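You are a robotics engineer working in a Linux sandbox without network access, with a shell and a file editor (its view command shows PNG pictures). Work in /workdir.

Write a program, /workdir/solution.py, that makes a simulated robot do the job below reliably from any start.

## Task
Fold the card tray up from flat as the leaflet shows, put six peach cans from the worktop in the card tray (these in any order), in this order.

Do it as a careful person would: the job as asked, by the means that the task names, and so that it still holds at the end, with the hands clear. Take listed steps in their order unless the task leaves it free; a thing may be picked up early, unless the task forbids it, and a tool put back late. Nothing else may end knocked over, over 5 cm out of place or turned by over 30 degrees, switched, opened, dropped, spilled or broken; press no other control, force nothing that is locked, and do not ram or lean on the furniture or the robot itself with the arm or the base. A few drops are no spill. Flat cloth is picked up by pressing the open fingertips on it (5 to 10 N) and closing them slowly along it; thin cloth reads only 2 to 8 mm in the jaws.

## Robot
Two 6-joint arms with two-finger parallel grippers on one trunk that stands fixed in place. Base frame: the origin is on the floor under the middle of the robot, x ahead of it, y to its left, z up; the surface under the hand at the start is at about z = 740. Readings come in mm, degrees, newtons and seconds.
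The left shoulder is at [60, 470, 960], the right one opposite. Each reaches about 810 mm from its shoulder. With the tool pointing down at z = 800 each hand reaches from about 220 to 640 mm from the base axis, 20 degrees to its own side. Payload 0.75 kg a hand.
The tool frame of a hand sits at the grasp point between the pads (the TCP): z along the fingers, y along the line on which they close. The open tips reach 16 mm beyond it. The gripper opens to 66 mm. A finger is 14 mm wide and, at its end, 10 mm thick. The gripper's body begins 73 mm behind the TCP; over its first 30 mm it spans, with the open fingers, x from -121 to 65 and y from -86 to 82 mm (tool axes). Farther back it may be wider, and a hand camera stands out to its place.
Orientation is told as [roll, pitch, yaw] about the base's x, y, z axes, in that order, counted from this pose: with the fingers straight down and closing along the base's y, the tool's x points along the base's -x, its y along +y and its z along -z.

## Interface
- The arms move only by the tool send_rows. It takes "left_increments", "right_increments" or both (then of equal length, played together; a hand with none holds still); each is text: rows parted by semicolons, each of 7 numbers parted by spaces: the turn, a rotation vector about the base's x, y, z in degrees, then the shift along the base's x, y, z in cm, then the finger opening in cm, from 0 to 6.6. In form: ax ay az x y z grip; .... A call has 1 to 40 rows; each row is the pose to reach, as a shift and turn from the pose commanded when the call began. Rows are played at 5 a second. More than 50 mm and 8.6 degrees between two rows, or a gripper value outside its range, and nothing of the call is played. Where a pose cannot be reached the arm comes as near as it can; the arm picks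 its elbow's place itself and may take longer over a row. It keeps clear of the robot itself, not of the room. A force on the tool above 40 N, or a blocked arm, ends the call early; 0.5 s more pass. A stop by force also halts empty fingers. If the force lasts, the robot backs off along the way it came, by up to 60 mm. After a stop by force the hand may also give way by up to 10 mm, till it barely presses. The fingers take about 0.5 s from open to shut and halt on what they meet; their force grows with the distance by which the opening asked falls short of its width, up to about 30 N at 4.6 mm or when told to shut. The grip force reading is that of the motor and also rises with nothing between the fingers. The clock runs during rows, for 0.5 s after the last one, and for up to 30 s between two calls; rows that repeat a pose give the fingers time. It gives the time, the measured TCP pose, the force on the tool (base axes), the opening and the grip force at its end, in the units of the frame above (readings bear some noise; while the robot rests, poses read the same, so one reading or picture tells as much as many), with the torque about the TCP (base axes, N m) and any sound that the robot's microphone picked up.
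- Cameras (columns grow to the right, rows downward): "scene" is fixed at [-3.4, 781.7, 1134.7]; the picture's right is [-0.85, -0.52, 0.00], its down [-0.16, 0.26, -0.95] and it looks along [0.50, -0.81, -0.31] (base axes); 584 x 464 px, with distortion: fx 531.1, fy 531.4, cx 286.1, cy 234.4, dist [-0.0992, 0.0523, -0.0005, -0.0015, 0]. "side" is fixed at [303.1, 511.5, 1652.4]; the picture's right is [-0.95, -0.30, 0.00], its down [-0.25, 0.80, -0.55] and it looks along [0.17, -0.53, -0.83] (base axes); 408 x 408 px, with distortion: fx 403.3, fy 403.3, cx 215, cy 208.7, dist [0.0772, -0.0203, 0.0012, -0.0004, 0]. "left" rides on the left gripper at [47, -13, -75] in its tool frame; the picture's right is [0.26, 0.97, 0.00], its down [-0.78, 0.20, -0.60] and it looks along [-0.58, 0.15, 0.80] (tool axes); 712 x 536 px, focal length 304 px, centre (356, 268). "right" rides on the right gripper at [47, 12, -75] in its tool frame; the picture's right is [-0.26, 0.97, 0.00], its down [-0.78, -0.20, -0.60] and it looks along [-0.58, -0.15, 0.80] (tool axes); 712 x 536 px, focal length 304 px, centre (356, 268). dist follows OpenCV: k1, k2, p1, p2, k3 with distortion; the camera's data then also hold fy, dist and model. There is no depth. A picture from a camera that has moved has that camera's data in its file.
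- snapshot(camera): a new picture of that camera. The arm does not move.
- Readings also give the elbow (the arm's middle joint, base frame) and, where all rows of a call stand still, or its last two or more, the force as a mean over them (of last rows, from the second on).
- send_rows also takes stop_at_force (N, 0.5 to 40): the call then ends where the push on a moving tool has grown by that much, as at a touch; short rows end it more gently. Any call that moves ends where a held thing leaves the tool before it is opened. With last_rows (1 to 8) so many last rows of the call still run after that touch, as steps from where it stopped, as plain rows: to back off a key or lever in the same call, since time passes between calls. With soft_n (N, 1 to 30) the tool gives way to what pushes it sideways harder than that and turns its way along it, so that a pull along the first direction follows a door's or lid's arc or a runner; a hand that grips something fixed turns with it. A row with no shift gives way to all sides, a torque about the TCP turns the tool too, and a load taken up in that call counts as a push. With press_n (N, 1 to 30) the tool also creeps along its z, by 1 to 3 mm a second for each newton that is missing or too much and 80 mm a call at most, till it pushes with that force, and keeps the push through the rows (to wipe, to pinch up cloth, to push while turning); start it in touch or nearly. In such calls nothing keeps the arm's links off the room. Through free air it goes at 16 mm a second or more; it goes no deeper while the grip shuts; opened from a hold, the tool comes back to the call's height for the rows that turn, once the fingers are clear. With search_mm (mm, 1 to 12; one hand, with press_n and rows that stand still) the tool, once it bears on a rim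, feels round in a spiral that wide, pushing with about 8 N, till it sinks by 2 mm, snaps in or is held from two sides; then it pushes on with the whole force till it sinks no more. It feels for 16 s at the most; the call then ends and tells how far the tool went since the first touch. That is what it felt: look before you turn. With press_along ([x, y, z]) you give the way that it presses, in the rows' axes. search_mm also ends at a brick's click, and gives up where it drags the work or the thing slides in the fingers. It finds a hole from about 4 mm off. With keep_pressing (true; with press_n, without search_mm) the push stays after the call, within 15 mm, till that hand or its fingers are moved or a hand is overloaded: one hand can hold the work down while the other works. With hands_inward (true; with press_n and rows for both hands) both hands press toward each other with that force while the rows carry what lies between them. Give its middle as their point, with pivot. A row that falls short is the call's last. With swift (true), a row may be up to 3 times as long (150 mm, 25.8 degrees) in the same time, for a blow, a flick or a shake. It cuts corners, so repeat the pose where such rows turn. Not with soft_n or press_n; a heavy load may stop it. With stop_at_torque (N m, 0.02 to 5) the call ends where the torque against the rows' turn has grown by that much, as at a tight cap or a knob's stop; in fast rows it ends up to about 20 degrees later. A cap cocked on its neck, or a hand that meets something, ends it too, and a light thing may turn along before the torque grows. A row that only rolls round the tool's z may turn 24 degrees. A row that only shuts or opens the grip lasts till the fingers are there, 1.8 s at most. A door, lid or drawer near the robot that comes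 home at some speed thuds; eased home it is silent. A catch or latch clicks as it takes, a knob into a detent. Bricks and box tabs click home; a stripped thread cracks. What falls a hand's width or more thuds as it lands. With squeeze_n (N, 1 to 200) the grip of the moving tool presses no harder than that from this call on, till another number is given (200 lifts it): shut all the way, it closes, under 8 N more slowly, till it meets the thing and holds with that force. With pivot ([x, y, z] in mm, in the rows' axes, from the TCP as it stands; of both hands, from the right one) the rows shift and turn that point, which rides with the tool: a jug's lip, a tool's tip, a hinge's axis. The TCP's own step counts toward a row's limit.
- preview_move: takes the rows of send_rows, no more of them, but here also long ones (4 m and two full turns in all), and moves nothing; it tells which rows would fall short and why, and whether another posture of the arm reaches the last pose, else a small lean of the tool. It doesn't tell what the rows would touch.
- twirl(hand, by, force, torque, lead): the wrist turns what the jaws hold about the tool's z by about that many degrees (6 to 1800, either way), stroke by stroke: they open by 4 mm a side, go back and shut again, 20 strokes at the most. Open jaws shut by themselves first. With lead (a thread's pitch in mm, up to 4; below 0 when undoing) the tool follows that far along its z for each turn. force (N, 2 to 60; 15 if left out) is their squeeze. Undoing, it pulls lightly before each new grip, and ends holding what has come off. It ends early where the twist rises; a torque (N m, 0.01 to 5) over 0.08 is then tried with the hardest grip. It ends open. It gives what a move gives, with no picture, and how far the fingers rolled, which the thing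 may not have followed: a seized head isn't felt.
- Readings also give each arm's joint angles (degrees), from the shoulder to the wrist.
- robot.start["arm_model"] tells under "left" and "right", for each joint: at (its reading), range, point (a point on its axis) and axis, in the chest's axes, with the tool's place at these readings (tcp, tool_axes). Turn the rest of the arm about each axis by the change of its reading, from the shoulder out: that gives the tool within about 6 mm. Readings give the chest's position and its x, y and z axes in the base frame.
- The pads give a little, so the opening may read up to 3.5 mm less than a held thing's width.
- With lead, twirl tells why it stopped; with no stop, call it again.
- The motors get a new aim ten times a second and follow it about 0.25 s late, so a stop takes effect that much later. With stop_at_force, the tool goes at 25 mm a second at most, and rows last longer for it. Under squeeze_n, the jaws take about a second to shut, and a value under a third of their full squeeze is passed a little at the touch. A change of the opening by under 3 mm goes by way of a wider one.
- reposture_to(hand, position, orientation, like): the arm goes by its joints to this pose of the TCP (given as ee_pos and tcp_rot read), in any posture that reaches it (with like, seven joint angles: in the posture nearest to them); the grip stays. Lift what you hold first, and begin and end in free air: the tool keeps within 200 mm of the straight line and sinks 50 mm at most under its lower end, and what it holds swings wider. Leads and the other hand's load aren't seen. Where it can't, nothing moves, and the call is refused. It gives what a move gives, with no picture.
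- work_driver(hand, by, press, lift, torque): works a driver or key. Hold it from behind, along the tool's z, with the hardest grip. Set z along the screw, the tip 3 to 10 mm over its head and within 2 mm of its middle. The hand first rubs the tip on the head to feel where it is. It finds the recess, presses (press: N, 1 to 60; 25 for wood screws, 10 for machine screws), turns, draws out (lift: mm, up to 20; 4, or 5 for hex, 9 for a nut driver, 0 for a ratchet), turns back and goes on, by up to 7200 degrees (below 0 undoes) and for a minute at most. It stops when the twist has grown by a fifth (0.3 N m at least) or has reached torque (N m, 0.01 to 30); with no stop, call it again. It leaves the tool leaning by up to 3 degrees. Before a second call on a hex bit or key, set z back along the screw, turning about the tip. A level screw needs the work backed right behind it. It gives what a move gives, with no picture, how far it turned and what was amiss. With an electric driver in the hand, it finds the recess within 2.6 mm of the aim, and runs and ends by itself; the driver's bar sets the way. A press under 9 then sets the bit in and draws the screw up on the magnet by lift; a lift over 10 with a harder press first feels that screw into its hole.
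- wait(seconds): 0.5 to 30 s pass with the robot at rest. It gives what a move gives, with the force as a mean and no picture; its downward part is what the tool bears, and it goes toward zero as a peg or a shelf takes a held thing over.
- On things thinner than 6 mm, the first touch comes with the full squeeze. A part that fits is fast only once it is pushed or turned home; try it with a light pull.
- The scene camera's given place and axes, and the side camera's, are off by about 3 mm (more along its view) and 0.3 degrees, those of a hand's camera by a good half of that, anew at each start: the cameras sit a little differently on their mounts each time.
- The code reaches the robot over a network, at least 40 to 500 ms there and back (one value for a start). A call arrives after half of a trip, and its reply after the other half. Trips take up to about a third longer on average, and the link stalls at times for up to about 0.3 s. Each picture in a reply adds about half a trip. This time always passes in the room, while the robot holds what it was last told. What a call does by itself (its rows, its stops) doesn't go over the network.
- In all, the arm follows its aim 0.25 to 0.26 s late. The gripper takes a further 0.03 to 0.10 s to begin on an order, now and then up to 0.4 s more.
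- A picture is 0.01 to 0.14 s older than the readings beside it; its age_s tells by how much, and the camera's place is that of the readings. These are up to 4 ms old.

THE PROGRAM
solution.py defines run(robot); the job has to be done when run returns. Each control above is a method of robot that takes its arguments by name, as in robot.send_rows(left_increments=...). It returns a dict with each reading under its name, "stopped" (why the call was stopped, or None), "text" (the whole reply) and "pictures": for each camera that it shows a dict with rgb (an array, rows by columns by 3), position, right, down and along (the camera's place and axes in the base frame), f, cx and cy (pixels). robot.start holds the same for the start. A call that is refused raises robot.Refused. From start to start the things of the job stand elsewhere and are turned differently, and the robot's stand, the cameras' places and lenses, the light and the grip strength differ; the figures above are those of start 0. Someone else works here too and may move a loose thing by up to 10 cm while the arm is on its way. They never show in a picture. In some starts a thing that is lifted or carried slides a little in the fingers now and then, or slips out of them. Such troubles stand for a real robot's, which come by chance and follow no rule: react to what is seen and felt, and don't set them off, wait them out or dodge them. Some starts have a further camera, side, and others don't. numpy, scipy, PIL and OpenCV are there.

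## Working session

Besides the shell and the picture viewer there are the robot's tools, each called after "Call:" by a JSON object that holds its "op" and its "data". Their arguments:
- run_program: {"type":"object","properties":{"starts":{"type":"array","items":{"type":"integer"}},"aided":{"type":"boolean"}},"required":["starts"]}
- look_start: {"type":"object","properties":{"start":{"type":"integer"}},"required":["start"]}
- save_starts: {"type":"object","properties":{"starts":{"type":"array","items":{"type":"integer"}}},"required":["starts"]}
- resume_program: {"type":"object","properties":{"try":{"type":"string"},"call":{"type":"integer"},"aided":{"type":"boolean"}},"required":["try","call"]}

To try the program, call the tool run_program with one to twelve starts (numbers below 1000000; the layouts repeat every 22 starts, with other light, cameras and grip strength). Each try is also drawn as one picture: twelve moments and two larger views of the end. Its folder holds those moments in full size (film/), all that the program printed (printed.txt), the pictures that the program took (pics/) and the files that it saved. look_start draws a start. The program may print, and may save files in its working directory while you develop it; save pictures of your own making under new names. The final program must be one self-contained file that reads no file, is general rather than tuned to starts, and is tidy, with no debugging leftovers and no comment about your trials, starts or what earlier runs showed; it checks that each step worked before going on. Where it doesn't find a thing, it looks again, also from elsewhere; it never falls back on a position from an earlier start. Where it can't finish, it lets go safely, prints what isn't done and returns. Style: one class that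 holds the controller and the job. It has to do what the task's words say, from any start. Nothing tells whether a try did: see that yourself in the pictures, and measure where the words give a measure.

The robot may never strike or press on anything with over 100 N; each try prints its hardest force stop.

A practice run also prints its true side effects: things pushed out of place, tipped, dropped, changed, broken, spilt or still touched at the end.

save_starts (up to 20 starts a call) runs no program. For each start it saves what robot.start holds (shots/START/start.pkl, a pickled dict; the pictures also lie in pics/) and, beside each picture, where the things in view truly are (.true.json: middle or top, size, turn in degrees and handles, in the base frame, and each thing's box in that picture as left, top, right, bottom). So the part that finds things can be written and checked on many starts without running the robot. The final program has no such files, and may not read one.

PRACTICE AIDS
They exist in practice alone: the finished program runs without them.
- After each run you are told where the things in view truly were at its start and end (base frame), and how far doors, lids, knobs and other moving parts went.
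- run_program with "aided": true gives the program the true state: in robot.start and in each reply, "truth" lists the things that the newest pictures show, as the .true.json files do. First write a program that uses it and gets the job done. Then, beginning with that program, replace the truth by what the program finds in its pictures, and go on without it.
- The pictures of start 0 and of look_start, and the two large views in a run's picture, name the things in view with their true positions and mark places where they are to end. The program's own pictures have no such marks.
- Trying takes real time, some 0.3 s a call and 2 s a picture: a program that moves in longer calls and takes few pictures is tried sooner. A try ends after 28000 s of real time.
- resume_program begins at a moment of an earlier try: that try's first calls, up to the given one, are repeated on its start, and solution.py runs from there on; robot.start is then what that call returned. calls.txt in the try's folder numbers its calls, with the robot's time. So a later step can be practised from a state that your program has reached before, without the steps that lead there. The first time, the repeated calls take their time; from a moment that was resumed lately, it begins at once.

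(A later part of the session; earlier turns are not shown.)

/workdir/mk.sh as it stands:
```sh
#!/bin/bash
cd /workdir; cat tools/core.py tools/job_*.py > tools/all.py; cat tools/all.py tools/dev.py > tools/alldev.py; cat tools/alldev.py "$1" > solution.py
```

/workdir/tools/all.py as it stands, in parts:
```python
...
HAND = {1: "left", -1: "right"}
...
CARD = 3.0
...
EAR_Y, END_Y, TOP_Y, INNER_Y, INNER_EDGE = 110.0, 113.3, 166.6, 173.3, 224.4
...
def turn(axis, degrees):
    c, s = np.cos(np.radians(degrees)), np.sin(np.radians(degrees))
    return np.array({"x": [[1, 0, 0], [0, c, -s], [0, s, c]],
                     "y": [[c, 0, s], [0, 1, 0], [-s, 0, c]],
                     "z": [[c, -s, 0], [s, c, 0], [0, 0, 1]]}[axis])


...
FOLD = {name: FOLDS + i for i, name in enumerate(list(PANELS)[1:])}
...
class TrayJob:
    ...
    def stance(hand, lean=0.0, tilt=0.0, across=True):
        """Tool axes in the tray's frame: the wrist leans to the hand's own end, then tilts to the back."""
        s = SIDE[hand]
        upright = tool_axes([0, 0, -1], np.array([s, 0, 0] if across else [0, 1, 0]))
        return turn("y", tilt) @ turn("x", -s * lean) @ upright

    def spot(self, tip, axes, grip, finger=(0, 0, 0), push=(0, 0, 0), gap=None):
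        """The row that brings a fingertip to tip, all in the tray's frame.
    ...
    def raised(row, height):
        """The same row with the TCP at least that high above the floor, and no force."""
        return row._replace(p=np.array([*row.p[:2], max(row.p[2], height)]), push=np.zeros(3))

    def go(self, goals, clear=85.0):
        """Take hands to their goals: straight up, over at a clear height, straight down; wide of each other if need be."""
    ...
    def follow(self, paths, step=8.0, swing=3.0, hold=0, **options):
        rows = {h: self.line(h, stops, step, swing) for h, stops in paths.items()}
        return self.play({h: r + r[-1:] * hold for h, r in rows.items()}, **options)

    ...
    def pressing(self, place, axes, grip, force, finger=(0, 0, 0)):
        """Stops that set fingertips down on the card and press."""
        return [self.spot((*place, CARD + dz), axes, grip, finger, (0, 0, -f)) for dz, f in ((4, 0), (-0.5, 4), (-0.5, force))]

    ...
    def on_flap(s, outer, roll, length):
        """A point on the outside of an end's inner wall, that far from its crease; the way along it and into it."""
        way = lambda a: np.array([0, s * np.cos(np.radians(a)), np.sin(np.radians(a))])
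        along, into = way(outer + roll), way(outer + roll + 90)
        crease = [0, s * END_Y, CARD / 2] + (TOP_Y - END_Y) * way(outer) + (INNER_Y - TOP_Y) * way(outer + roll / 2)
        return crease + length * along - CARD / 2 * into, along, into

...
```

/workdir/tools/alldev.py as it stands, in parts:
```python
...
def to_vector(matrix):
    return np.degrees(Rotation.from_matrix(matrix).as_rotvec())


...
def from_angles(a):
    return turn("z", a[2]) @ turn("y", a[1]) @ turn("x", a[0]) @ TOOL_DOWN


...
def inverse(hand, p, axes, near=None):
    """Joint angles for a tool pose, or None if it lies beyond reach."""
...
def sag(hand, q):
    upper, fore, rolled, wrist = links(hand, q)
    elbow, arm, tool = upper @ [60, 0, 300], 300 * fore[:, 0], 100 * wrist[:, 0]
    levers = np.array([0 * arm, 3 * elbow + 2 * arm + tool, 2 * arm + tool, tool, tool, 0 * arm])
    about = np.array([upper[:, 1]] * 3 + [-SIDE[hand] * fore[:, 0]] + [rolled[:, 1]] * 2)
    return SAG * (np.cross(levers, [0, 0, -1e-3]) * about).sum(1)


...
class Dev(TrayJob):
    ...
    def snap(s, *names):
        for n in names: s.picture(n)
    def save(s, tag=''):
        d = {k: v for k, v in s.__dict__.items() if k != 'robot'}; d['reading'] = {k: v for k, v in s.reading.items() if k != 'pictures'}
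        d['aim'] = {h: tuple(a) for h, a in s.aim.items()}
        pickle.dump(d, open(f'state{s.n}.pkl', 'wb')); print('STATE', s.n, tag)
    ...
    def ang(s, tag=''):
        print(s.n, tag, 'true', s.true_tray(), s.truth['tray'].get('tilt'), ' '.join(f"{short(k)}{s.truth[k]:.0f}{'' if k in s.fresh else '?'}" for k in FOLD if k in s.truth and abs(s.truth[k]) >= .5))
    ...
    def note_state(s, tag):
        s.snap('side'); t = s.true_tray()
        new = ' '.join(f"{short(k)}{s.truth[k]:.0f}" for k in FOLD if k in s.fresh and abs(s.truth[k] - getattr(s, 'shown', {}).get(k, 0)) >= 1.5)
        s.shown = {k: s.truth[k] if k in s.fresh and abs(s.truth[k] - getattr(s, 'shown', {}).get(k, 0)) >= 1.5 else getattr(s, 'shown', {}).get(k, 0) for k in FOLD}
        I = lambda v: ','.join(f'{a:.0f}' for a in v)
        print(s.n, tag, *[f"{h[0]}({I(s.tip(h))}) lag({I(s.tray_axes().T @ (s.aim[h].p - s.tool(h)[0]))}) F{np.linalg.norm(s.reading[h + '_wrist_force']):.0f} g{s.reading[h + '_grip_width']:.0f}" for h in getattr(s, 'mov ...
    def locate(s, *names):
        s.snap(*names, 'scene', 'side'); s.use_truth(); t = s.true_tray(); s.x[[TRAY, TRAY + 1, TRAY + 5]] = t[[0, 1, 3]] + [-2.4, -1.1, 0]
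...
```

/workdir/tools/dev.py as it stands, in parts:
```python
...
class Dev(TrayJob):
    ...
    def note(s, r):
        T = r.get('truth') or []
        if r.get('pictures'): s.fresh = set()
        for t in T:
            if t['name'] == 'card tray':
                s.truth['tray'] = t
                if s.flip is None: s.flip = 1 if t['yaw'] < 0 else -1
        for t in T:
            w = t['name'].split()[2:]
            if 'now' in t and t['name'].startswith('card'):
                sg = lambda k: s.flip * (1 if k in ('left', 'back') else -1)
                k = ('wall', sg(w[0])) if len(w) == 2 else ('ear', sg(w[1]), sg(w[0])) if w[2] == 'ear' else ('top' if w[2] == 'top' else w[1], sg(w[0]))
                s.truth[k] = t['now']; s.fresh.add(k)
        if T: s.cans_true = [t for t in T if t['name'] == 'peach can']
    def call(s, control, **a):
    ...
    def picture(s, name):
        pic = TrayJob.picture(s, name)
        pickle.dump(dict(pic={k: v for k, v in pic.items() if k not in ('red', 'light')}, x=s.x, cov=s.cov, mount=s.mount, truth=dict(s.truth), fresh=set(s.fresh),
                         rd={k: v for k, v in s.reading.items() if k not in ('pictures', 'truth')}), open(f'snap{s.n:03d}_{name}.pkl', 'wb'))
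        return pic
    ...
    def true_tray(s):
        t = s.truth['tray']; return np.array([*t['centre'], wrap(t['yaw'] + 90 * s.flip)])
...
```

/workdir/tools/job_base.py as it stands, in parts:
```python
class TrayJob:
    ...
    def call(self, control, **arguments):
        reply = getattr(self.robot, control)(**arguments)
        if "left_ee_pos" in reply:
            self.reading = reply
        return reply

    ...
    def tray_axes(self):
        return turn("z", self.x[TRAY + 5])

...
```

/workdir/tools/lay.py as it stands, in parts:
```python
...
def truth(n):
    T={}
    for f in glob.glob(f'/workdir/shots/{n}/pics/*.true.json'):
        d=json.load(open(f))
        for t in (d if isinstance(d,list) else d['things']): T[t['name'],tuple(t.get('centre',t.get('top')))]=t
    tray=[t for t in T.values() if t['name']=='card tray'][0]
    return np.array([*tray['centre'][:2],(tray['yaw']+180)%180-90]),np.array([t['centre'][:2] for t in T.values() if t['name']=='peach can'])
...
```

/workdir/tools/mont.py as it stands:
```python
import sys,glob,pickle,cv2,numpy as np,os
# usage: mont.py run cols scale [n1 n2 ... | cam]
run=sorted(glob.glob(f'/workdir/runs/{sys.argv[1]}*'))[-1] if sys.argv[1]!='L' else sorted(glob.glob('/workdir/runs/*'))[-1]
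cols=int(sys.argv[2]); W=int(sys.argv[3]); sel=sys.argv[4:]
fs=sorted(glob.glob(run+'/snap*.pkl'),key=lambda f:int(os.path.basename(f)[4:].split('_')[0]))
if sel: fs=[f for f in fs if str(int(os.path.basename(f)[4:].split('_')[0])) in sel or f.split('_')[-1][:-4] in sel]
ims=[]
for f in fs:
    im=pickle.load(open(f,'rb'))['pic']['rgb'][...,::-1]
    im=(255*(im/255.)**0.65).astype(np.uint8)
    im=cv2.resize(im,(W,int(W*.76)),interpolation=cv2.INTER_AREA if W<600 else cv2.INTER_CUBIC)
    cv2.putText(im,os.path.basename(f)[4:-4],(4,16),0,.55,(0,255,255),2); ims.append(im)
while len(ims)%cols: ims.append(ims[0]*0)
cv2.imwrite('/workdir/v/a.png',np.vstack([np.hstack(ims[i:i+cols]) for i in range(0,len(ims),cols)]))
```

```bash
cd /workdir
cat > exp/e26.py <<'E'
def run(robot):
    b=Dev(robot,'/workdir/runs/032_start9/state203.pkl'); self=b
    s=1; hand,other='left','right'
    b.locate(); b.ang()
    axes=self.stance(other,5)
    ear=np.radians((self.x[FOLD['ear',1,-s]]+self.x[FOLD['ear',-1,-s]])/2)
    y=-s*(EAR_Y+48*np.cos(ear)+1.5*0)
    self.go({other:self.spot((0,y,85),axes,66)},110)
    self.locate(other); b.ang()
    ear=np.radians((self.x[FOLD['ear',1,-s]]+self.x[FOLD['ear',-1,-s]])/2)
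    y=-s*(EAR_Y+48*np.cos(ear)+1.5*0)
    self.follow({other:[self.spot((0,y,64),axes,66),self.spot((0,y,57),axes,66,push=(0,0,-3))]},4); b.note_state('touch'); b.snap('right')
    for z,g,f in ((53,56,5),(50,46,7),(47,38,10)):
        self.follow({other:[self.spot((0,y,z),axes,g,push=(0,0,-f))]},4,hold=2); b.note_state('in')
    b.snap('right','scene'); b.save()
    A=self.stance(hand,3,across=False)
    for z,g in ((30,16),(25,11),(25,0)):
        self.follow({hand:[self.spot((0,110-max(g-10,0)/2,z),A,g)]},4,hold=3); b.note_state('sq')
    b.snap('scene','left'); b.ang(); b.save()
E
./mk.sh exp/e26.py
```

```text
(no output)
```

Call:
{"op": "resume_program", "data": {"try": "032_start9", "call": 203, "aided": true}}

```text
start 9: the program ran to its end; ended at 434 s after 25 calls; force stops 0; side effects: can tray right front ear is still touched; can tray right back ear is still touched; can tray left side is still touched; can tray left inner is still touched; picture: runs/033_start9/film.png
truly, at the start (base frame, mm): card tray middle [405.0, -49.0, 741.0], turned -80.0 degrees; peach can middle [563.0, 243.0, 785.0], turned -9.0 degrees; card tray inside top [409.0, -48.0, 743.0], turned -80.0 degrees; peach can middle [401.0, -318.0, 785.0], turned -46.0 degrees; peach can middle [326.0, 300.0, 785.0], turned -140.0 degrees; peach can middle [573.0, -323.0, 785.0], turned -133.0 degrees; peach can middle [415.0, 282.0, 785.0], turned -85.0 degrees; peach can middle [303.0, -346.0, 785.0], turned -117.0 degrees; card tray right front ear middle [330.0, -209.0, 741.0], turned to 0.0 degrees (shut 90.0, open 0.0); card tray right outer wall middle [430.0, -187.0, 741.0], turned to 0.0 degrees (shut 90.0, open 0.0); card tray right wall top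 middle [435.0, -216.0, 741.0], turned to 0.0 degrees (shut 90.0, open 0.0); card tray right inner wall middle [440.0, -245.0, 741.0], turned to 0.0 degrees (shut 90.0, open 0.0); card tray front wall middle [304.0, -67.0, 741.0], turned to 0.0 degrees (shut 90.0, open 0.0); card tray right back ear middle [531.0, -173.0, 741.0], turned to 0.0 degrees (shut 90.0, open 0.0); card tray left wall top middle [375.0, 118.0, 741.0], turned to 0.0 degrees (shut 90.0, open 0.0); card tray left inner wall middle [370.0, 147.0, 741.0], turned to 0.0 degrees (shut 90.0, open 0.0)
truly, at the end (base frame, mm): card tray middle [403.0, -65.0, 741.0], turned -81.0 degrees; peach can middle [563.0, 243.0, 785.0], turned -9.0 degrees; card tray inside top [407.0, -64.0, 743.0], turned -81.0 degrees; peach can middle [401.0, -318.0, 785.0], turned -46.0 degrees; peach can middle [326.0, 300.0, 785.0], turned -140.0 degrees; peach can middle [573.0, -323.0, 785.0], turned -133.0 degrees; peach can middle [415.0, 282.0, 785.0], turned -85.0 degrees; peach can middle [303.0, -346.0, 785.0], turned -117.0 degrees; card tray left wall top middle [386.0, 45.0, 798.0], turned to 21.7 degrees (shut 90.0, open 0.0); card tray left inner wall middle [388.0, 34.0, 776.0], turned to 136.2 degrees (shut 90.0, open 0.0); card tray left outer wall middle [386.0, 47.0, 768.0], turned to 90.5 degrees (shut 90.0, open 0.0); card tray left back ear middle [428.0, 50.0, 766.0], turned to 90.1 degrees (shut 90.0, open 0.0); card tray right back ear middle [462.0, -171.0, 766.0], turned to 84.4 degrees (shut 90.0, open 0.0); card tray right front ear middle [378.0, -185.0, 768.0], turned to 82.4 degrees (shut 90.0, open 0.0); card tray right outer wall middle [425.0, -203.0, 742.0], turned to 0.6 degrees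 (shut 90.0, open 0.0); card tray right wall top middle [429.0, -233.0, 742.0], turned to -0.0 degrees (shut 90.0, open 0.0)
truly, parts that move: card tray right front ear turns from 90 (shut) to 0 (open) degrees: 0 at the start, 0 to 86 on the way, 82.4 at the end; card tray right outer wall turns from 90 (shut) to 0 (open) degrees: 0 at the start, 0 to 3.2 on the way, 0.6 at the end; card tray right wall top turns from 90 (shut) to 0 (open) degrees: 0 at the start, 0 to 0 on the way, -0 at the end; card tray right inner wall turns from 90 (shut) to 0 (open) degrees: 0 at the start, 0 to 0 on the way, -0 at the end; card tray front wall turns from 90 (shut) to 0 (open) degrees: 0 at the start, 0 to 76.8 on the way, 76.8 at the end; card tray right back ear turns from 90 (shut) to 0 (open) degrees: 0 at the start, 0 to 87.5 on the way, 84.4 at the end; card tray left wall top turns from 90 (shut) to 0 (open) degrees: 0 at the start, 0 to 25.1 on the way, 21.7 at the end; card tray left inner wall turns from 90 (shut) to 0 (open) degrees: 0 at the start, 0 to 136.4 on the way, 136.2 at the end
205  true [399. -62. 741.  10.] 0 W+80 W-77? E++91 E-+91 O+90 T+17 I+116 E+-86 E--85
209  true [401. -64. 741.  10.] 0 W+80? W-77? E++90 E-+90 O+90 T+23 I+126 E+-86 E--85
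211 touch r(-2,-115,55) lag(2,1,2) F5 g66 | 401,-64,10  I+127
214 in r(-1,-116,54) lag(1,2,-1) F15 g56 | 400,-64,10  T+24
216 in r(-0,-115,52) lag(0,1,-2) F17 g45 | 401,-65,10  I+132 E+-87
218 in r(-1,-115,49) lag(1,1,-2) F20 g37 | 401,-65,10  I+133
STATE 220 
222 sq l(2,103,52) lag(-2,4,-22) F12 g18 | 402,-64,9 t3 T+17 I+130 E+-86 E--84 O-3
224 sq l(4,106,40) lag(-4,3,-15) F8 g14 | 403,-65,9  T+20 I+136 E--82 O-1
226 sq l(4,106,40) lag(-4,4,-15) F5 g13 | 403,-65,9  
228  true [403. -65. 741.   9.] 0 W+80? W-77? E++90 E-+90? O+90 T+22 I+136 E+-84 E--82 O-1
STATE 228
```

```bash
cd /workdir; python3 tools/mont.py L 2 700 212 219 220 227 228
```

```text
(no output)
```

View /workdir/v/a.png

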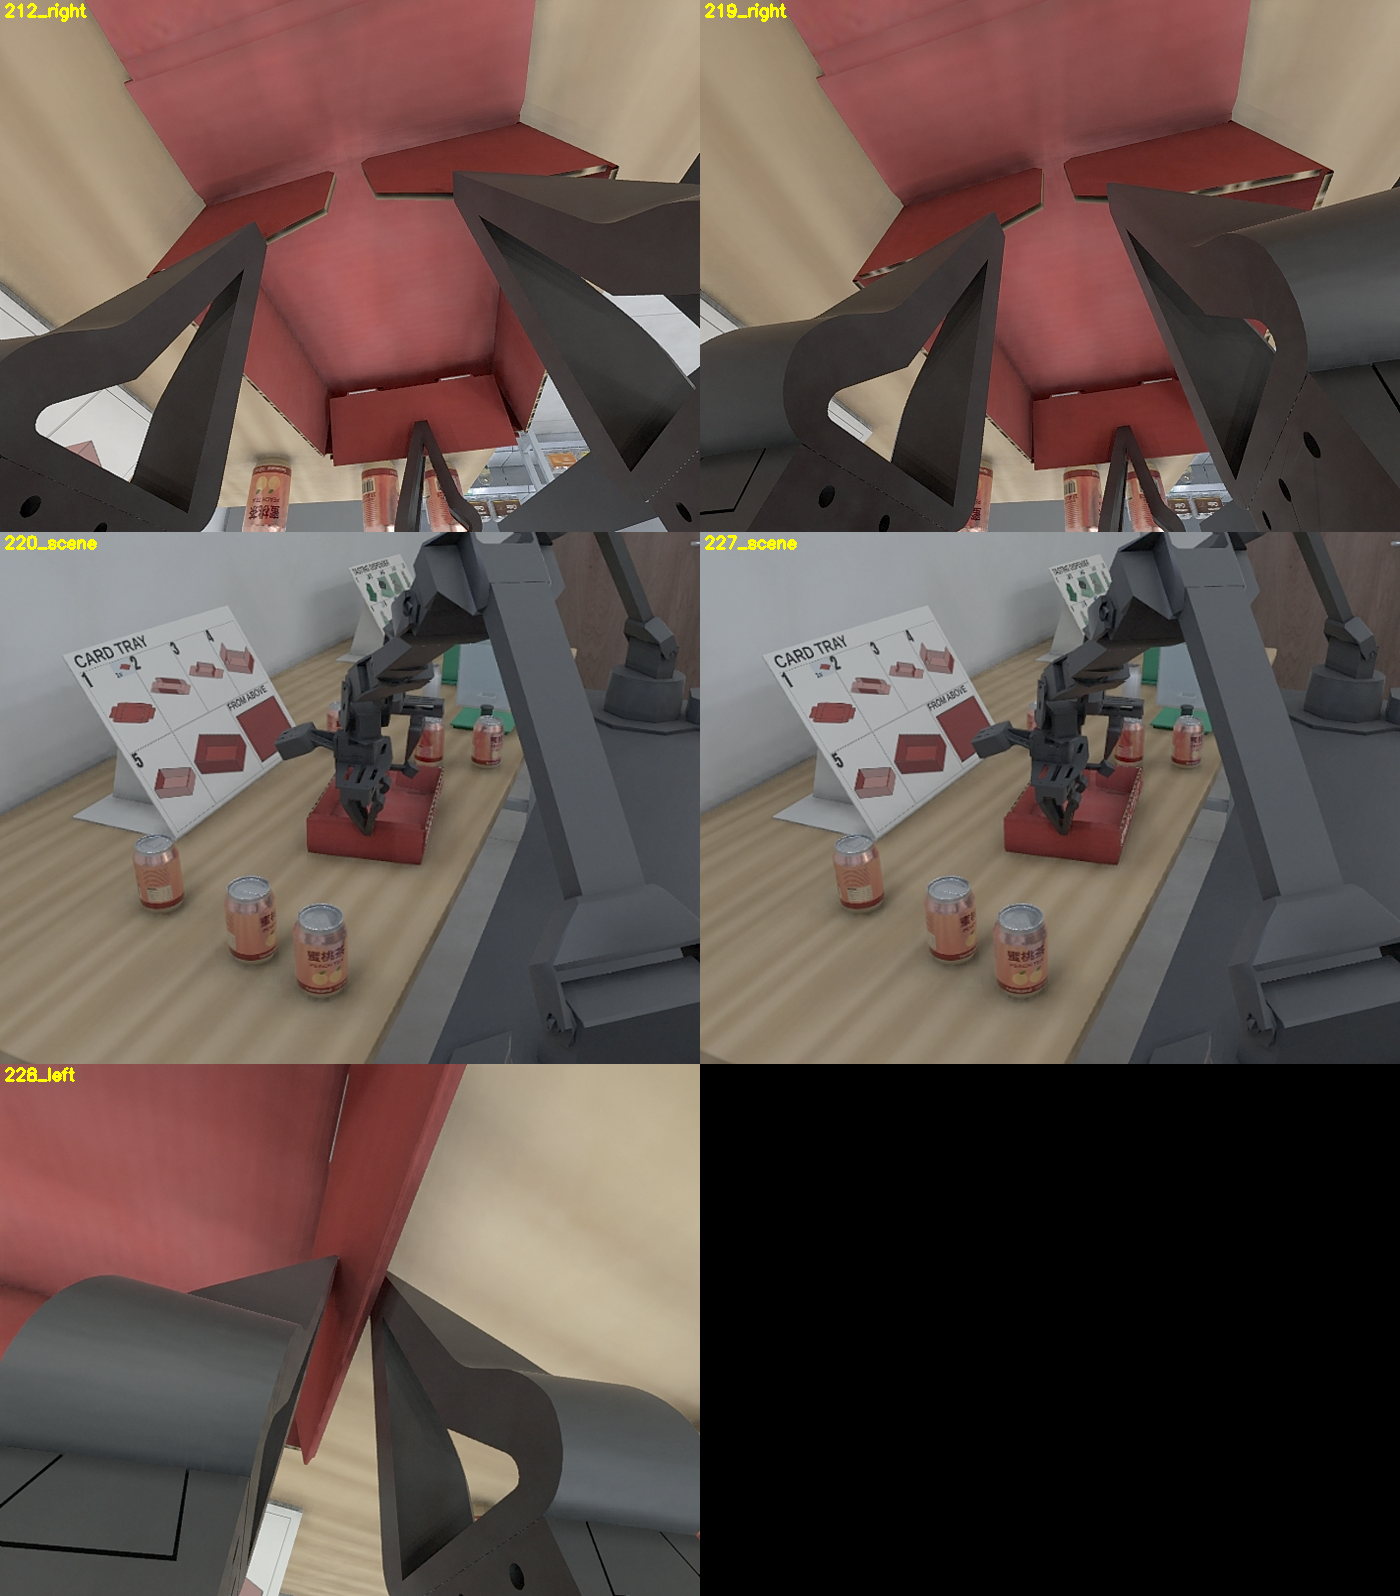

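```bash
cd /workdir; cat > /tmp/a.py <<'E'
import sys; sys.path.insert(0,'/workdir/tools')
from alldev import *
d=pickle.load(open('/workdir/runs/033_start9/state228.pkl','rb'))
for n,r,c,a,hd,x in d['log']:
    if n<183: continue
    h='left'; p=np.array(r[h+'_ee_pos']); R=from_angles(r[h+'_tcp_rot']); q=inverse(h,p,R); qc=inverse(h,*c[h])
    print(n,'cmd-meas',c[h][0]-p,'rot',to_vector(c[h][1]@R.T),'q',q,'dq-sag',qc+sag(h,q)-q,'hd',hd[h],'F',r[h+'_wrist_force'],r[h+'_grip_force'])
E
python3 /tmp/a.py
```

```text
183 cmd-meas [1.6 1.1 0.6] rot [-0.4 -0.4  0.2] q [ 41.3  20.7 114.4  38.9  26.4  22.5] dq-sag [-0.2  1.   0.6  0.9 -0.5 -1.1] hd [-0.9  1.   1.   1.  -1.  -1. ] F [1.5, -0.3, 2.4] 15.7
184 cmd-meas [ 0.2 -5.4  7.2] rot [-0.7 -0.3 -0.2] q [48.4 28.  94.  20.6 36.9 47.2] dq-sag [ 0.3  1.2 -0.6 -0.1  0.5  0.3] hd [ 1.  1. -1. -1.  1.  1.] F [-4.1, 5.5, 1.0] 16.0
186 cmd-meas [-1.  -1.9  0.7] rot [ 0.   0.  -0.1] q [51.9 37.9 77.9  9.6 49.8 59.4] dq-sag [ 0.2  1.7 -0.  -0.1  0.3  0.2] hd [ 1.  1. -1. -1.  1.  1.] F [-3.3, 4.6, 4.6] 15.3
189 cmd-meas [ 3.3 -1.4 17.5] rot [-1.3 -1.4  0.2] q [50.3 34.  86.6 11.3 45.3 56.2] dq-sag [-0.1 -0.5  0.6 -0.5 -0.1  0.4] hd [-1. -1.  1.  1. -1. -1.] F [4.8, -5.8, 1.2] 1.1
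192 cmd-meas [ 1.5 -0.6 -2.4] rot [ 0.6  0.3 -0. ] q [51.6 39.2 81.5  8.8 46.8 59.1] dq-sag [-0.   2.4 -0.8 -0.4  1.   0.2] hd [ 1.  1. -1. -1.  1.  1.] F [-2.2, 3.4, 6.5] 1.5
195 cmd-meas [ 2.5 -3.1 -4.5] rot [-0.  -0.4  0.1] q [52.4 42.2 76.3  6.  52.1 61.8] dq-sag [ 0.1  2.7 -0.6 -0.4 -0.3  0.3] hd [ 1.  1. -1. -1.  1.  1.] F [-11.3, 12.4, 14.5] 3.0
198 cmd-meas [ -0.6  -1.  -10. ] rot [ 0.5  0.2 -0.2] q [53.  44.9 72.   2.7 57.5 64.5] dq-sag [ 0.2  3.1 -0.3 -0.2 -0.2  0.1] hd [ 1.  1. -1. -1.  1.  1.] F [-8.9, 12.0, 18.5] 10.8
201 cmd-meas [3.4 1.8 5.5] rot [-0.4 -0.4  0.2] q [52.9 44.  74.1  2.6 55.5 64.2] dq-sag [-0.4  0.9  0.7 -0.1 -0.1 -0.2] hd [-1.  -1.   1.  -0.5 -1.  -1. ] F [1.6, -5.1, 10.9] 18.6
206 cmd-meas [3.5 0.5 3. ] rot [-0.4 -0.6  0.4] q [52.7 43.7 74.2  2.8 55.9 63.7] dq-sag [-0.3  1.2  0.5 -0.3 -0.5  0.3] hd [-1.  -1.   1.  -0.5 -1.  -1. ] F [-0.9, -2.5, 12.6] 16.4
210 cmd-meas [3.4 0.3 3.1] rot [-0.5 -0.5  0.4] q [52.7 43.6 74.3  2.7 55.8 63.8] dq-sag [-0.3  1.3  0.5 -0.1 -0.4  0.2] hd [-1.  -1.   1.  -0.5 -1.  -1. ] F [-0.8, -0.9, 10.8] 15.2
213 cmd-meas [3.2 0.2 3.2] rot [-0.5 -0.5  0.4] q [52.7 43.6 74.3  2.7 55.8 63.8] dq-sag [-0.2  1.3  0.5 -0.2 -0.4  0.2] hd [-1.  -1.   1.  -0.5 -1.  -1. ] F [-1.3, -0.1, 9.8] 14.2
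215 cmd-meas [3.4 0.  3. ] rot [-0.3 -0.6  0.4] q [52.7 43.5 74.4  2.9 55.7 63.6] dq-sag [-0.2  1.4  0.3 -0.3 -0.3  0.4] hd [-1.  -1.   1.  -0.5 -1.  -1. ] F [-2.3, 1.3, 7.0] 12.2
217 cmd-meas [ 3.4 -0.1  3. ] rot [-0.3 -0.6  0.4] q [52.7 43.5 74.5  2.9 55.7 63.6] dq-sag [-0.2  1.4  0.3 -0.3 -0.3  0.4] hd [-1.  -1.   1.  -0.5 -1.  -1. ] F [-1.9, 0.9, 7.2] 11.5
221 cmd-meas [ 6.  -4.7  9. ] rot [-1.4 -1.  -0. ] q [52.7 43.7 71.5  2.5 59.2 63.4] dq-sag [-0.2  1.2 -0.5  0.1 -0.4 -0.4] hd [-1.  -1.  -1.  -0.4  1.  -1. ] F [-7.5, 9.6, 1.1] 4.4
223 cmd-meas [ 0.1 -0.4 -0.3] rot [-0.2 -0.   0.3] q [52.3 44.6 72.4  2.5 57.5 62.7] dq-sag [-0.   1.7  0.4  0.1 -0.3  0.2] hd [-1.   0.1  1.  -0.1 -1.  -1. ] F [-1.3, 1.7, 7.4] 8.1
225 cmd-meas [ 2.1 -2.8 11.4] rot [-1.2 -0.9  0.3] q [52.3 44.5 72.4  2.6 57.6 62.6] dq-sag [ 0.   0.3  0.6  0.  -0.4  0.3] hd [-1.  -1.   1.  -0.1 -1.  -1. ] F [2.2, -2.7, 3.3] 20.9
```

```bash
cd /workdir; python3 - <<'E'
s=open('tools/dev.py').read()
s=s.replace("""        if T: s.cans_true""","""        for t in T:  # walls from the ears' middles when the walls are not listed
            w = t['name'].split()[2:]
            if t['name'].startswith('card') and w[-1:] == ['ear'] and 'tray' in s.truth:
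                sg = lambda k: s.flip * (1 if k in ('left', 'back') else -1); k = sg(w[1])
                if ('wall', k) not in s.fresh and t['now'] > 45:
                    tt = s.true_tray(); d = turn('z', -tt[3]) @ (np.array(t['centre']) - tt[:3]); a = 33.8 * np.sin(np.radians(t['now']))
                    s.guess = getattr(s, 'guess', {}); s.guess.setdefault(k, []).append(np.degrees(np.arctan2(d[2] - .5, k * d[0] - 76.5) - np.arctan2(a, 25)))
        for k, v in getattr(s, 'guess', {}).items(): s.truth['wall', k] = float(np.mean(v)); s.fresh.add(('wall', k))
        s.guess = {}
        if T: s.raw = T
        if T: s.cans_true""")
s=s.replace("truth=dict(s.truth), fresh","truth=dict(s.truth), raw=getattr(s, 'raw', None), fresh")
open('tools/dev.py','w').write(s)
E
cat > exp/e27.py <<'E'
def run(robot):
    b=Dev(robot,'/workdir/runs/033_start9/state220.pkl'); self=b
    s=1; hand,other='left','right'
    b.locate(); b.ang()
    A=self.stance(hand,3,across=False)
    for z,g,f in ((36,34,3),(26,38,5),(16,38,5),(14,30,11),(14,20,11),(14,0,11),(14,0,20)):
        self.follow({hand:[self.spot((0,114-max(g,10)/2,z),A,g,push=(0,0,-f))]},4,hold=3); b.note_state('sq')
    b.snap('scene','left','right'); b.ang(); b.save()
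E
./mk.sh exp/e27.py
```

```text
(no output)
```

Call:
{"op": "resume_program", "data": {"try": "033_start9", "call": 220, "aided": true}}

```text
start 9: the program ran to its end; ended at 443 s after 19 calls; force stops 0; side effects: can tray is still touched; can tray right front ear is still touched; can tray right back ear is still touched; can tray left side is still touched; can tray left inner is still touched; picture: runs/034_start9/film.png
truly, at the start (base frame, mm): card tray middle [405.0, -49.0, 741.0], turned -80.0 degrees; peach can middle [563.0, 243.0, 785.0], turned -9.0 degrees; card tray inside top [409.0, -48.0, 743.0], turned -80.0 degrees; peach can middle [401.0, -318.0, 785.0], turned -46.0 degrees; peach can middle [326.0, 300.0, 785.0], turned -140.0 degrees; peach can middle [573.0, -323.0, 785.0], turned -133.0 degrees; peach can middle [415.0, 282.0, 785.0], turned -85.0 degrees; peach can middle [303.0, -346.0, 785.0], turned -117.0 degrees; card tray right front ear middle [330.0, -209.0, 741.0], turned to 0.0 degrees (shut 90.0, open 0.0); card tray right outer wall middle [430.0, -187.0, 741.0], turned to 0.0 degrees (shut 90.0, open 0.0); card tray right wall top middle [435.0, -216.0, 741.0], turned to 0.0 degrees (shut 90.0, open 0.0); card tray right inner wall middle [440.0, -245.0, 741.0], turned to 0.0 degrees (shut 90.0, open 0.0); card tray front wall middle [304.0, -67.0, 741.0], turned to 0.0 degrees (shut 90.0, open 0.0); card tray right back ear middle [531.0, -173.0, 741.0], turned to 0.0 degrees (shut 90.0, open 0.0); card tray left wall top middle [375.0, 118.0, 741.0], turned to 0.0 degrees (shut 90.0, open 0.0); card tray left inner wall middle [370.0, 147.0, 741.0], turned to 0.0 degrees (shut 90.0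, open 0.0)
truly, at the end (base frame, mm): card tray middle [397.0, -59.0, 741.0], turned -79.0 degrees; peach can middle [563.0, 243.0, 785.0], turned -9.0 degrees; card tray inside top [401.0, -58.0, 743.0], turned -79.0 degrees; peach can middle [401.0, -318.0, 785.0], turned -46.0 degrees; peach can middle [326.0, 300.0, 785.0], turned -140.0 degrees; peach can middle [573.0, -323.0, 785.0], turned -133.0 degrees; peach can middle [415.0, 282.0, 785.0], turned -85.0 degrees; peach can middle [303.0, -346.0, 785.0], turned -117.0 degrees; card tray left outer wall middle [376.0, 52.0, 768.0], turned to 90.5 degrees (shut 90.0, open 0.0); card tray left inner wall middle [378.0, 41.0, 775.0], turned to 132.5 degrees (shut 90.0, open 0.0); card tray left wall top middle [376.0, 50.0, 798.0], turned to 30.4 degrees (shut 90.0, open 0.0); card tray left back ear middle [417.0, 56.0, 766.0], turned to 90.0 degrees (shut 90.0, open 0.0); card tray right back ear middle [460.0, -167.0, 766.0], turned to 76.6 degrees (shut 90.0, open 0.0); card tray right front ear middle [376.0, -183.0, 767.0], turned to 77.3 degrees (shut 90.0, open 0.0); card tray right outer wall middle [423.0, -197.0, 742.0], turned to 0.1 degrees (shut 90.0, open 0.0); card tray right wall top middle [429.0, -226.0, 742.0], turned to -0.0 degrees (shut 90.0, open 0.0)
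truly, parts that move: card tray right front ear turns from 90 (shut) to 0 (open) degrees: 0 at the start, 0 to 86 on the way, 77.3 at the end; card tray right outer wall turns from 90 (shut) to 0 (open) degrees: 0 at the start, 0 to 0.2 on the way, 0.1 at the end; card tray right wall top turns from 90 (shut) to 0 (open) degrees: 0 at the start, 0 to 0 on the way, -0 at the end; card tray right inner wall turns from 90 (shut) to 0 (open) degrees: 0 at the start, 0 to 0 on the way, -0 at the end; card tray front wall turns from 90 (shut) to 0 (open) degrees: 0 at the start, 0 to 0 on the way, 0 at the end; card tray right back ear turns from 90 (shut) to 0 (open) degrees: 0 at the start, 0 to 87.5 on the way, 76.6 at the end; card tray left wall top turns from 90 (shut) to 0 (open) degrees: 0 at the start, 0 to 30.4 on the way, 30.4 at the end; card tray left inner wall turns from 90 (shut) to 0 (open) degrees: 0 at the start, 0 to 135.9 on the way, 132.5 at the end
222  true [401. -65. 741.  10.] 0 W+90 W-84 E++90? E-+90? O+90 T+25 I+134 E+-88 E--86
224 sq l(-0,100,33) lag(0,-3,3) F5 g34 | 401,-65,10  W+91 W-87 O+87 T+17 I+119
226 sq l(0,97,24) lag(-0,-2,3) F7 g38 | 401,-65,10  I+122
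228 sq l(-0,97,11) lag(0,-2,5) F5 g38 | 401,-65,10  
230 sq l(-3,103,2) lag(3,-4,12) F10 g31 | 399,-64,10  W-89 O+90 I+135 E+-83 E--82
232 sq l(-3,105,2) lag(3,-1,12) F11 g24 | 399,-63,10  T+22 E+-81 E--81
234 sq l(-5,108,2) lag(5,1,12) F19 g23 | 398,-60,11  T+26 E+-78 E--78
236 sq l(-6,110,2) lag(6,-1,12) F23 g21 | 397,-59,11  W+92 T+29 I+133
239  true [397. -59. 741.  11.] 0 W+92 W-89 E++90 E-+90? O+90 T+30 I+133 E+-77 E--77
STATE 239
```

```bash
cd /workdir
cat > exp/e28.py <<'E'
def run(robot):
    b=Dev(robot,'/workdir/runs/032_start9/state182.pkl'); self=b
    s=1; hand,other='left','right'
    A=self.stance(hand,28,across=False); H=self.aim[other]
    tip,_,into=self.on_flap(s,40,19,25)
    row=lambda y,z,f,fz=0:self.spot((0,y+6,z),A,0,push=(0,-f,-fz))
    self.go({hand:self.spot(tip+[0,9,0],A,0)},110)
    hold=lambda f:H._replace(push=self.tray_axes()@[0,f,-17])
    self.follow({hand:[row(135,70,1.5),row(112,72,3)],other:[hold(0)]}); b.note_state('up')
    for y,z,f,fz in ((106,72,8,3),(98,71,8,5),(90,68,6,6),(82,62,4,6),(74,56,2,6)):
        self.follow({hand:[row(y,z,f,fz)],other:[hold(f*.5)]},4); b.note_state('sweep')
    b.snap('scene','right'); b.save()
    self.call('wait',seconds=10); b.note_state('held')
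    self.follow({hand:[row(85,75,0),row(120,100,0)],other:[hold(0)]}); b.note_state('rest'); b.ang(); b.snap('scene','right'); b.save()
E
./mk.sh exp/e28.py
```

```text
(no output)
```

Call:
{"op": "resume_program", "data": {"try": "032_start9", "call": 182, "aided": true}}

```text
start 9: the program crashed; ended at 403 s after 2 calls; force stops 0; side effects: can tray is still touched; can tray left inner is still touched; picture: runs/035_start9/film.png
truly, at the start (base frame, mm): card tray middle [405.0, -49.0, 741.0], turned -80.0 degrees; peach can middle [563.0, 243.0, 785.0], turned -9.0 degrees; card tray inside top [409.0, -48.0, 743.0], turned -80.0 degrees; peach can middle [401.0, -318.0, 785.0], turned -46.0 degrees; peach can middle [326.0, 300.0, 785.0], turned -140.0 degrees; peach can middle [573.0, -323.0, 785.0], turned -133.0 degrees; peach can middle [415.0, 282.0, 785.0], turned -85.0 degrees; peach can middle [303.0, -346.0, 785.0], turned -117.0 degrees; card tray right front ear middle [330.0, -209.0, 741.0], turned to 0.0 degrees (shut 90.0, open 0.0); card tray right outer wall middle [430.0, -187.0, 741.0], turned to 0.0 degrees (shut 90.0, open 0.0); card tray right wall top middle [435.0, -216.0, 741.0], turned to 0.0 degrees (shut 90.0, open 0.0); card tray right inner wall middle [440.0, -245.0, 741.0], turned to 0.0 degrees (shut 90.0, open 0.0); card tray front wall middle [304.0, -67.0, 741.0], turned to 0.0 degrees (shut 90.0, open 0.0); card tray right back ear middle [531.0, -173.0, 741.0], turned to 0.0 degrees (shut 90.0, open 0.0); card tray left wall top middle [375.0, 118.0, 741.0], turned to 0.0 degrees (shut 90.0, open 0.0); card tray left inner wall middle [370.0, 147.0, 741.0], turned to 0.0 degrees (shut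 90.0, open 0.0)
truly, at the end (base frame, mm): card tray middle [400.0, -63.0, 741.0], turned -80.0 degrees; peach can middle [563.0, 243.0, 785.0], turned -9.0 degrees; card tray inside top [404.0, -62.0, 743.0], turned -80.0 degrees; peach can middle [401.0, -318.0, 785.0], turned -46.0 degrees; peach can middle [326.0, 300.0, 785.0], turned -140.0 degrees; peach can middle [573.0, -323.0, 785.0], turned -133.0 degrees; peach can middle [415.0, 282.0, 785.0], turned -85.0 degrees; peach can middle [303.0, -346.0, 785.0], turned -117.0 degrees; card tray left inner wall middle [377.0, 67.0, 803.0], turned to 77.7 degrees (shut 90.0, open 0.0); card tray left wall top middle [373.0, 86.0, 783.0], turned to 16.0 degrees (shut 90.0, open 0.0); card tray left outer wall middle [377.0, 67.0, 761.0], turned to 46.8 degrees (shut 90.0, open 0.0); card tray left front ear middle [332.0, 39.0, 774.0], turned to 85.3 degrees (shut 90.0, open 0.0); card tray left back ear middle [429.0, 57.0, 774.0], turned to 85.2 degrees (shut 90.0, open 0.0); card tray right back ear middle [468.0, -165.0, 774.0], turned to 85.8 degrees (shut 90.0, open 0.0); card tray right front ear middle [371.0, -183.0, 774.0], turned to 84.9 degrees (shut 90.0, open 0.0); card tray back wall middle [481.0, -48.0, 767.0], turned to 76.0 degrees (shut 90.0, open 0.0)
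truly, parts that move: card tray right front ear turns from 90 (shut) to 0 (open) degrees: 0 at the start, 0 to 85.3 on the way, 84.9 at the end; card tray right outer wall turns from 90 (shut) to 0 (open) degrees: 0 at the start, 0 to 0.8 on the way, 0.8 at the end; card tray right wall top turns from 90 (shut) to 0 (open) degrees: 0 at the start, 0 to 0 on the way, -0 at the end; card tray right inner wall turns from 90 (shut) to 0 (open) degrees: 0 at the start, 0 to 0 on the way, -0 at the end; card tray front wall turns from 90 (shut) to 0 (open) degrees: 0 at the start, 0 to 76.8 on the way, 76.8 at the end; card tray right back ear turns from 90 (shut) to 0 (open) degrees: 0 at the start, 0 to 86.1 on the way, 85.8 at the end; card tray left wall top turns from 90 (shut) to 0 (open) degrees: 0 at the start, 0 to 16 on the way, 16 at the end; card tray left inner wall turns from 90 (shut) to 0 (open) degrees: 0 at the start, 0 to 77.7 on the way, 77.7 at the end
  !! 184 ['stopped in row 9 (left hand): the held thing left the tool; the commanded pose is now the measured one']
Traceback (most recent call last):
  File "solution.py", line 862, in run
    self.follow({hand:[row(135,70,1.5),row(112,72,3)],other:[hold(0)]}); b.note_state('up')
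    ~~~~~~~~~~~^^^^^^^^^^^^^^^^^^^^^^^^^^^^^^^^^^^^^^^^^^^^^^^^^^^^^^^^
  File "solution.py", line 595, in follow
    return self.play({h: r + r[-1:] * hold for h, r in rows.items()}, **options)
           ~~~~~~~~~^^^^^^^^^^^^^^^^^^^^^^^^^^^^^^^^^^^^^^^^^^^^^^^^^^^^^^^^^^^^
  File "solution.py", line 853, in play
    return TrayJob.play(s, paths, **o)
           ~~~~~~~~~~~~^^^^^^^^^^^^^^^
  File "solution.py", line 366, in play
    raise Interrupted(reply["stopped"] or "out of reach")
<run_path>.Interrupted: stopped in row 9 (left hand): the held thing left the tool; the commanded pose is now the measured one
```

```bash
cd /workdir; sed -i "s/    self.go({hand:self.spot(tip+\[0,9,0\],A,0)},110)/    self.follow({hand:[self.raised(self.aim[hand],880)]},20); self.go({hand:self.spot(tip+[0,14,-4],A,0)},140); b.save()/" exp/e28.py; ./mk.sh exp/e28.py; tail -14 solution.py | head -6
```

```text
def run(robot):
    b=Dev(robot,'/workdir/runs/032_start9/state182.pkl'); self=b
    s=1; hand,other='left','right'
    A=self.stance(hand,28,across=False); H=self.aim[other]
    tip,_,into=self.on_flap(s,40,19,25)
    row=lambda y,z,f,fz=0:self.spot((0,y+6,z),A,0,push=(0,-f,-fz))
```

Call:
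{"op": "resume_program", "data": {"try": "032_start9", "call": 182, "aided": true}}

```text
start 9: the program ran to its end; ended at 424 s after 22 calls; force stops 0; side effects: can tray is still touched; can tray left inner is still touched; picture: runs/036_start9/film.png
truly, at the start (base frame, mm): card tray middle [405.0, -49.0, 741.0], turned -80.0 degrees; peach can middle [563.0, 243.0, 785.0], turned -9.0 degrees; card tray inside top [409.0, -48.0, 743.0], turned -80.0 degrees; peach can middle [401.0, -318.0, 785.0], turned -46.0 degrees; peach can middle [326.0, 300.0, 785.0], turned -140.0 degrees; peach can middle [573.0, -323.0, 785.0], turned -133.0 degrees; peach can middle [415.0, 282.0, 785.0], turned -85.0 degrees; peach can middle [303.0, -346.0, 785.0], turned -117.0 degrees; card tray right front ear middle [330.0, -209.0, 741.0], turned to 0.0 degrees (shut 90.0, open 0.0); card tray right outer wall middle [430.0, -187.0, 741.0], turned to 0.0 degrees (shut 90.0, open 0.0); card tray right wall top middle [435.0, -216.0, 741.0], turned to 0.0 degrees (shut 90.0, open 0.0); card tray right inner wall middle [440.0, -245.0, 741.0], turned to 0.0 degrees (shut 90.0, open 0.0); card tray front wall middle [304.0, -67.0, 741.0], turned to 0.0 degrees (shut 90.0, open 0.0); card tray right back ear middle [531.0, -173.0, 741.0], turned to 0.0 degrees (shut 90.0, open 0.0); card tray left wall top middle [375.0, 118.0, 741.0], turned to 0.0 degrees (shut 90.0, open 0.0); card tray left inner wall middle [370.0, 147.0, 741.0], turned to 0.0 degrees (shut 90.0, open 0.0)
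truly, at the end (base frame, mm): card tray middle [399.0, -62.0, 741.0], turned -79.0 degrees; peach can middle [563.0, 243.0, 785.0], turned -9.0 degrees; card tray inside top [403.0, -61.0, 743.0], turned -79.0 degrees; peach can middle [401.0, -318.0, 785.0], turned -46.0 degrees; peach can middle [326.0, 300.0, 785.0], turned -140.0 degrees; peach can middle [573.0, -323.0, 785.0], turned -133.0 degrees; peach can middle [415.0, 282.0, 785.0], turned -85.0 degrees; peach can middle [303.0, -346.0, 785.0], turned -117.0 degrees; card tray left inner wall middle [376.0, 61.0, 823.0], turned to 15.2 degrees (shut 90.0, open 0.0); card tray left wall top middle [375.0, 69.0, 794.0], turned to 22.2 degrees (shut 90.0, open 0.0); card tray right back ear middle [474.0, -162.0, 779.0], turned to 85.9 degrees (shut 90.0, open 0.0); card tray right front ear middle [364.0, -183.0, 779.0], turned to 85.0 degrees (shut 90.0, open 0.0); card tray left outer wall middle [376.0, 59.0, 766.0], turned to 68.8 degrees (shut 90.0, open 0.0); card tray right outer wall middle [424.0, -199.0, 741.0], turned to 0.0 degrees (shut 90.0, open 0.0); card tray back wall middle [485.0, -46.0, 766.0], turned to 65.4 degrees (shut 90.0, open 0.0); card tray left front ear middle [324.0, 38.0, 779.0], turned to 87.7 degrees (shut 90.0, open 0.0)
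truly, parts that move: card tray right front ear turns from 90 (shut) to 0 (open) degrees: 0 at the start, 0 to 85.1 on the way, 85 at the end; card tray right outer wall turns from 90 (shut) to 0 (open) degrees: 0 at the start, 0 to 0 on the way, 0 at the end; card tray right wall top turns from 90 (shut) to 0 (open) degrees: 0 at the start, 0 to 0 on the way, 0 at the end; card tray right inner wall turns from 90 (shut) to 0 (open) degrees: 0 at the start, 0 to 0 on the way, 0 at the end; card tray front wall turns from 90 (shut) to 0 (open) degrees: 0 at the start, 0 to 76.8 on the way, 76.8 at the end; card tray right back ear turns from 90 (shut) to 0 (open) degrees: 0 at the start, 0 to 85.9 on the way, 85.9 at the end; card tray left wall top turns from 90 (shut) to 0 (open) degrees: 0 at the start, 0 to 47.2 on the way, 22.2 at the end; card tray left inner wall turns from 90 (shut) to 0 (open) degrees: 0 at the start, 0 to 28.3 on the way, 15.2 at the end
STATE 184 
186 up l(-0,117,76) lag(0,1,-1) F6 g0 r(-1,-43,3) lag(1,3,1) F19 g0 | 399,-61,11  E++89 E-+89 O+89
188 sweep l(-1,110,76) lag(1,2,-1) F8 g0 r(-1,-42,3) lag(1,2,1) F23 g0 | 399,-61,11  E++98 E-+99 O+92 T+7 I+18
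190 sweep l(-1,102,73) lag(1,2,1) F10 g0 r(-1,-42,3) lag(1,2,1) F21 g0 | 399,-61,11  E++110 E-+110 O+95 T+13 I+24
192 sweep l(-1,96,69) lag(1,-0,2) F10 g0 r(-1,-42,3) lag(1,2,1) F22 g0 | 399,-61,11  E++123 E-+126 O+97 T+17 I+28
194 sweep l(-2,89,66) lag(2,-1,-0) F12 g0 r(-1,-42,3) lag(1,2,1) F21 g0 | 399,-61,11  W+72 W-73 E++143 E-+145 O+102 T+22
196 sweep l(-1,82,60) lag(1,-2,-1) F18 g0 r(-1,-43,3) lag(1,3,1) F24 g0 | 399,-61,11  W+69 W-69 E++150 E-+150 O+106 T+47 I+21
STATE 198 
200 held l(-2,78,60) lag(1,2,-1) F9 g0 r(-1,-43,3) lag(1,3,1) F23 g0 | 399,-61,11  W+61 W-60 E++147 E-+147 O+110 T+37 I+18
202 rest l(1,126,103) lag(-1,0,0) F8 g0 r(-1,-43,3) lag(1,3,1) F21 g0 | 399,-62,11  W+65 W-65 E-+88 O+69 T+22 I+15
202  true [399. -62. 741.  11.] 0 W+65 W-65 E++147? E-+88 O+69 T+22 I+15 E+-86 E--85
STATE 204
```

```bash
cd /workdir
cat > exp/e29.py <<'E'
def run(robot):
    b=Dev(robot,'/workdir/runs/030_start9/state150.pkl'); self=b
    for s,sq in ((1,6),(-1,7)):
        hand, inward, place = HAND[s], (0, -s, 0), (0, s * 161)
        axes = lambda angle: self.stance(hand, -angle, across=False)
        pinch = lambda angle: self.spot((*place, CARD - 0.5), axes(angle), 48, inward, (0, 0, -11), 61 - angle / 12)
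        self.go({hand: self.spot((*place, 40), axes(-2.4), 66, inward), HAND[-s]: self.spot((-20,-s*170,150),self.stance(HAND[-s],10,across=False),66)})
        self.locate(hand)
        self.follow({hand: self.pressing(place, axes(-2.4), 66, 11, inward)}, 5)
        self.follow({hand: [pinch(-2.4)]}, hold=12, squeeze_n=sq)
        for angle in (8,14,18,22,26):
            self.follow({hand: [pinch(angle)]}, swing=2)
            self.note_state('pinch')
            if self.reading[hand + "_grip_width"] < 50:
                break
        self.call("wait", seconds=10); b.note_state('held')
        free = self.aim[hand]._replace(grip=66, push=np.array([0, 0, -3.0]))
        self.follow({hand: [free, self.raised(free, free.p[2] + 30)]}, squeeze_n=200)
        self.note_state('rest'); b.save()
E
./mk.sh exp/e29.py
```

```text
(no output)
```

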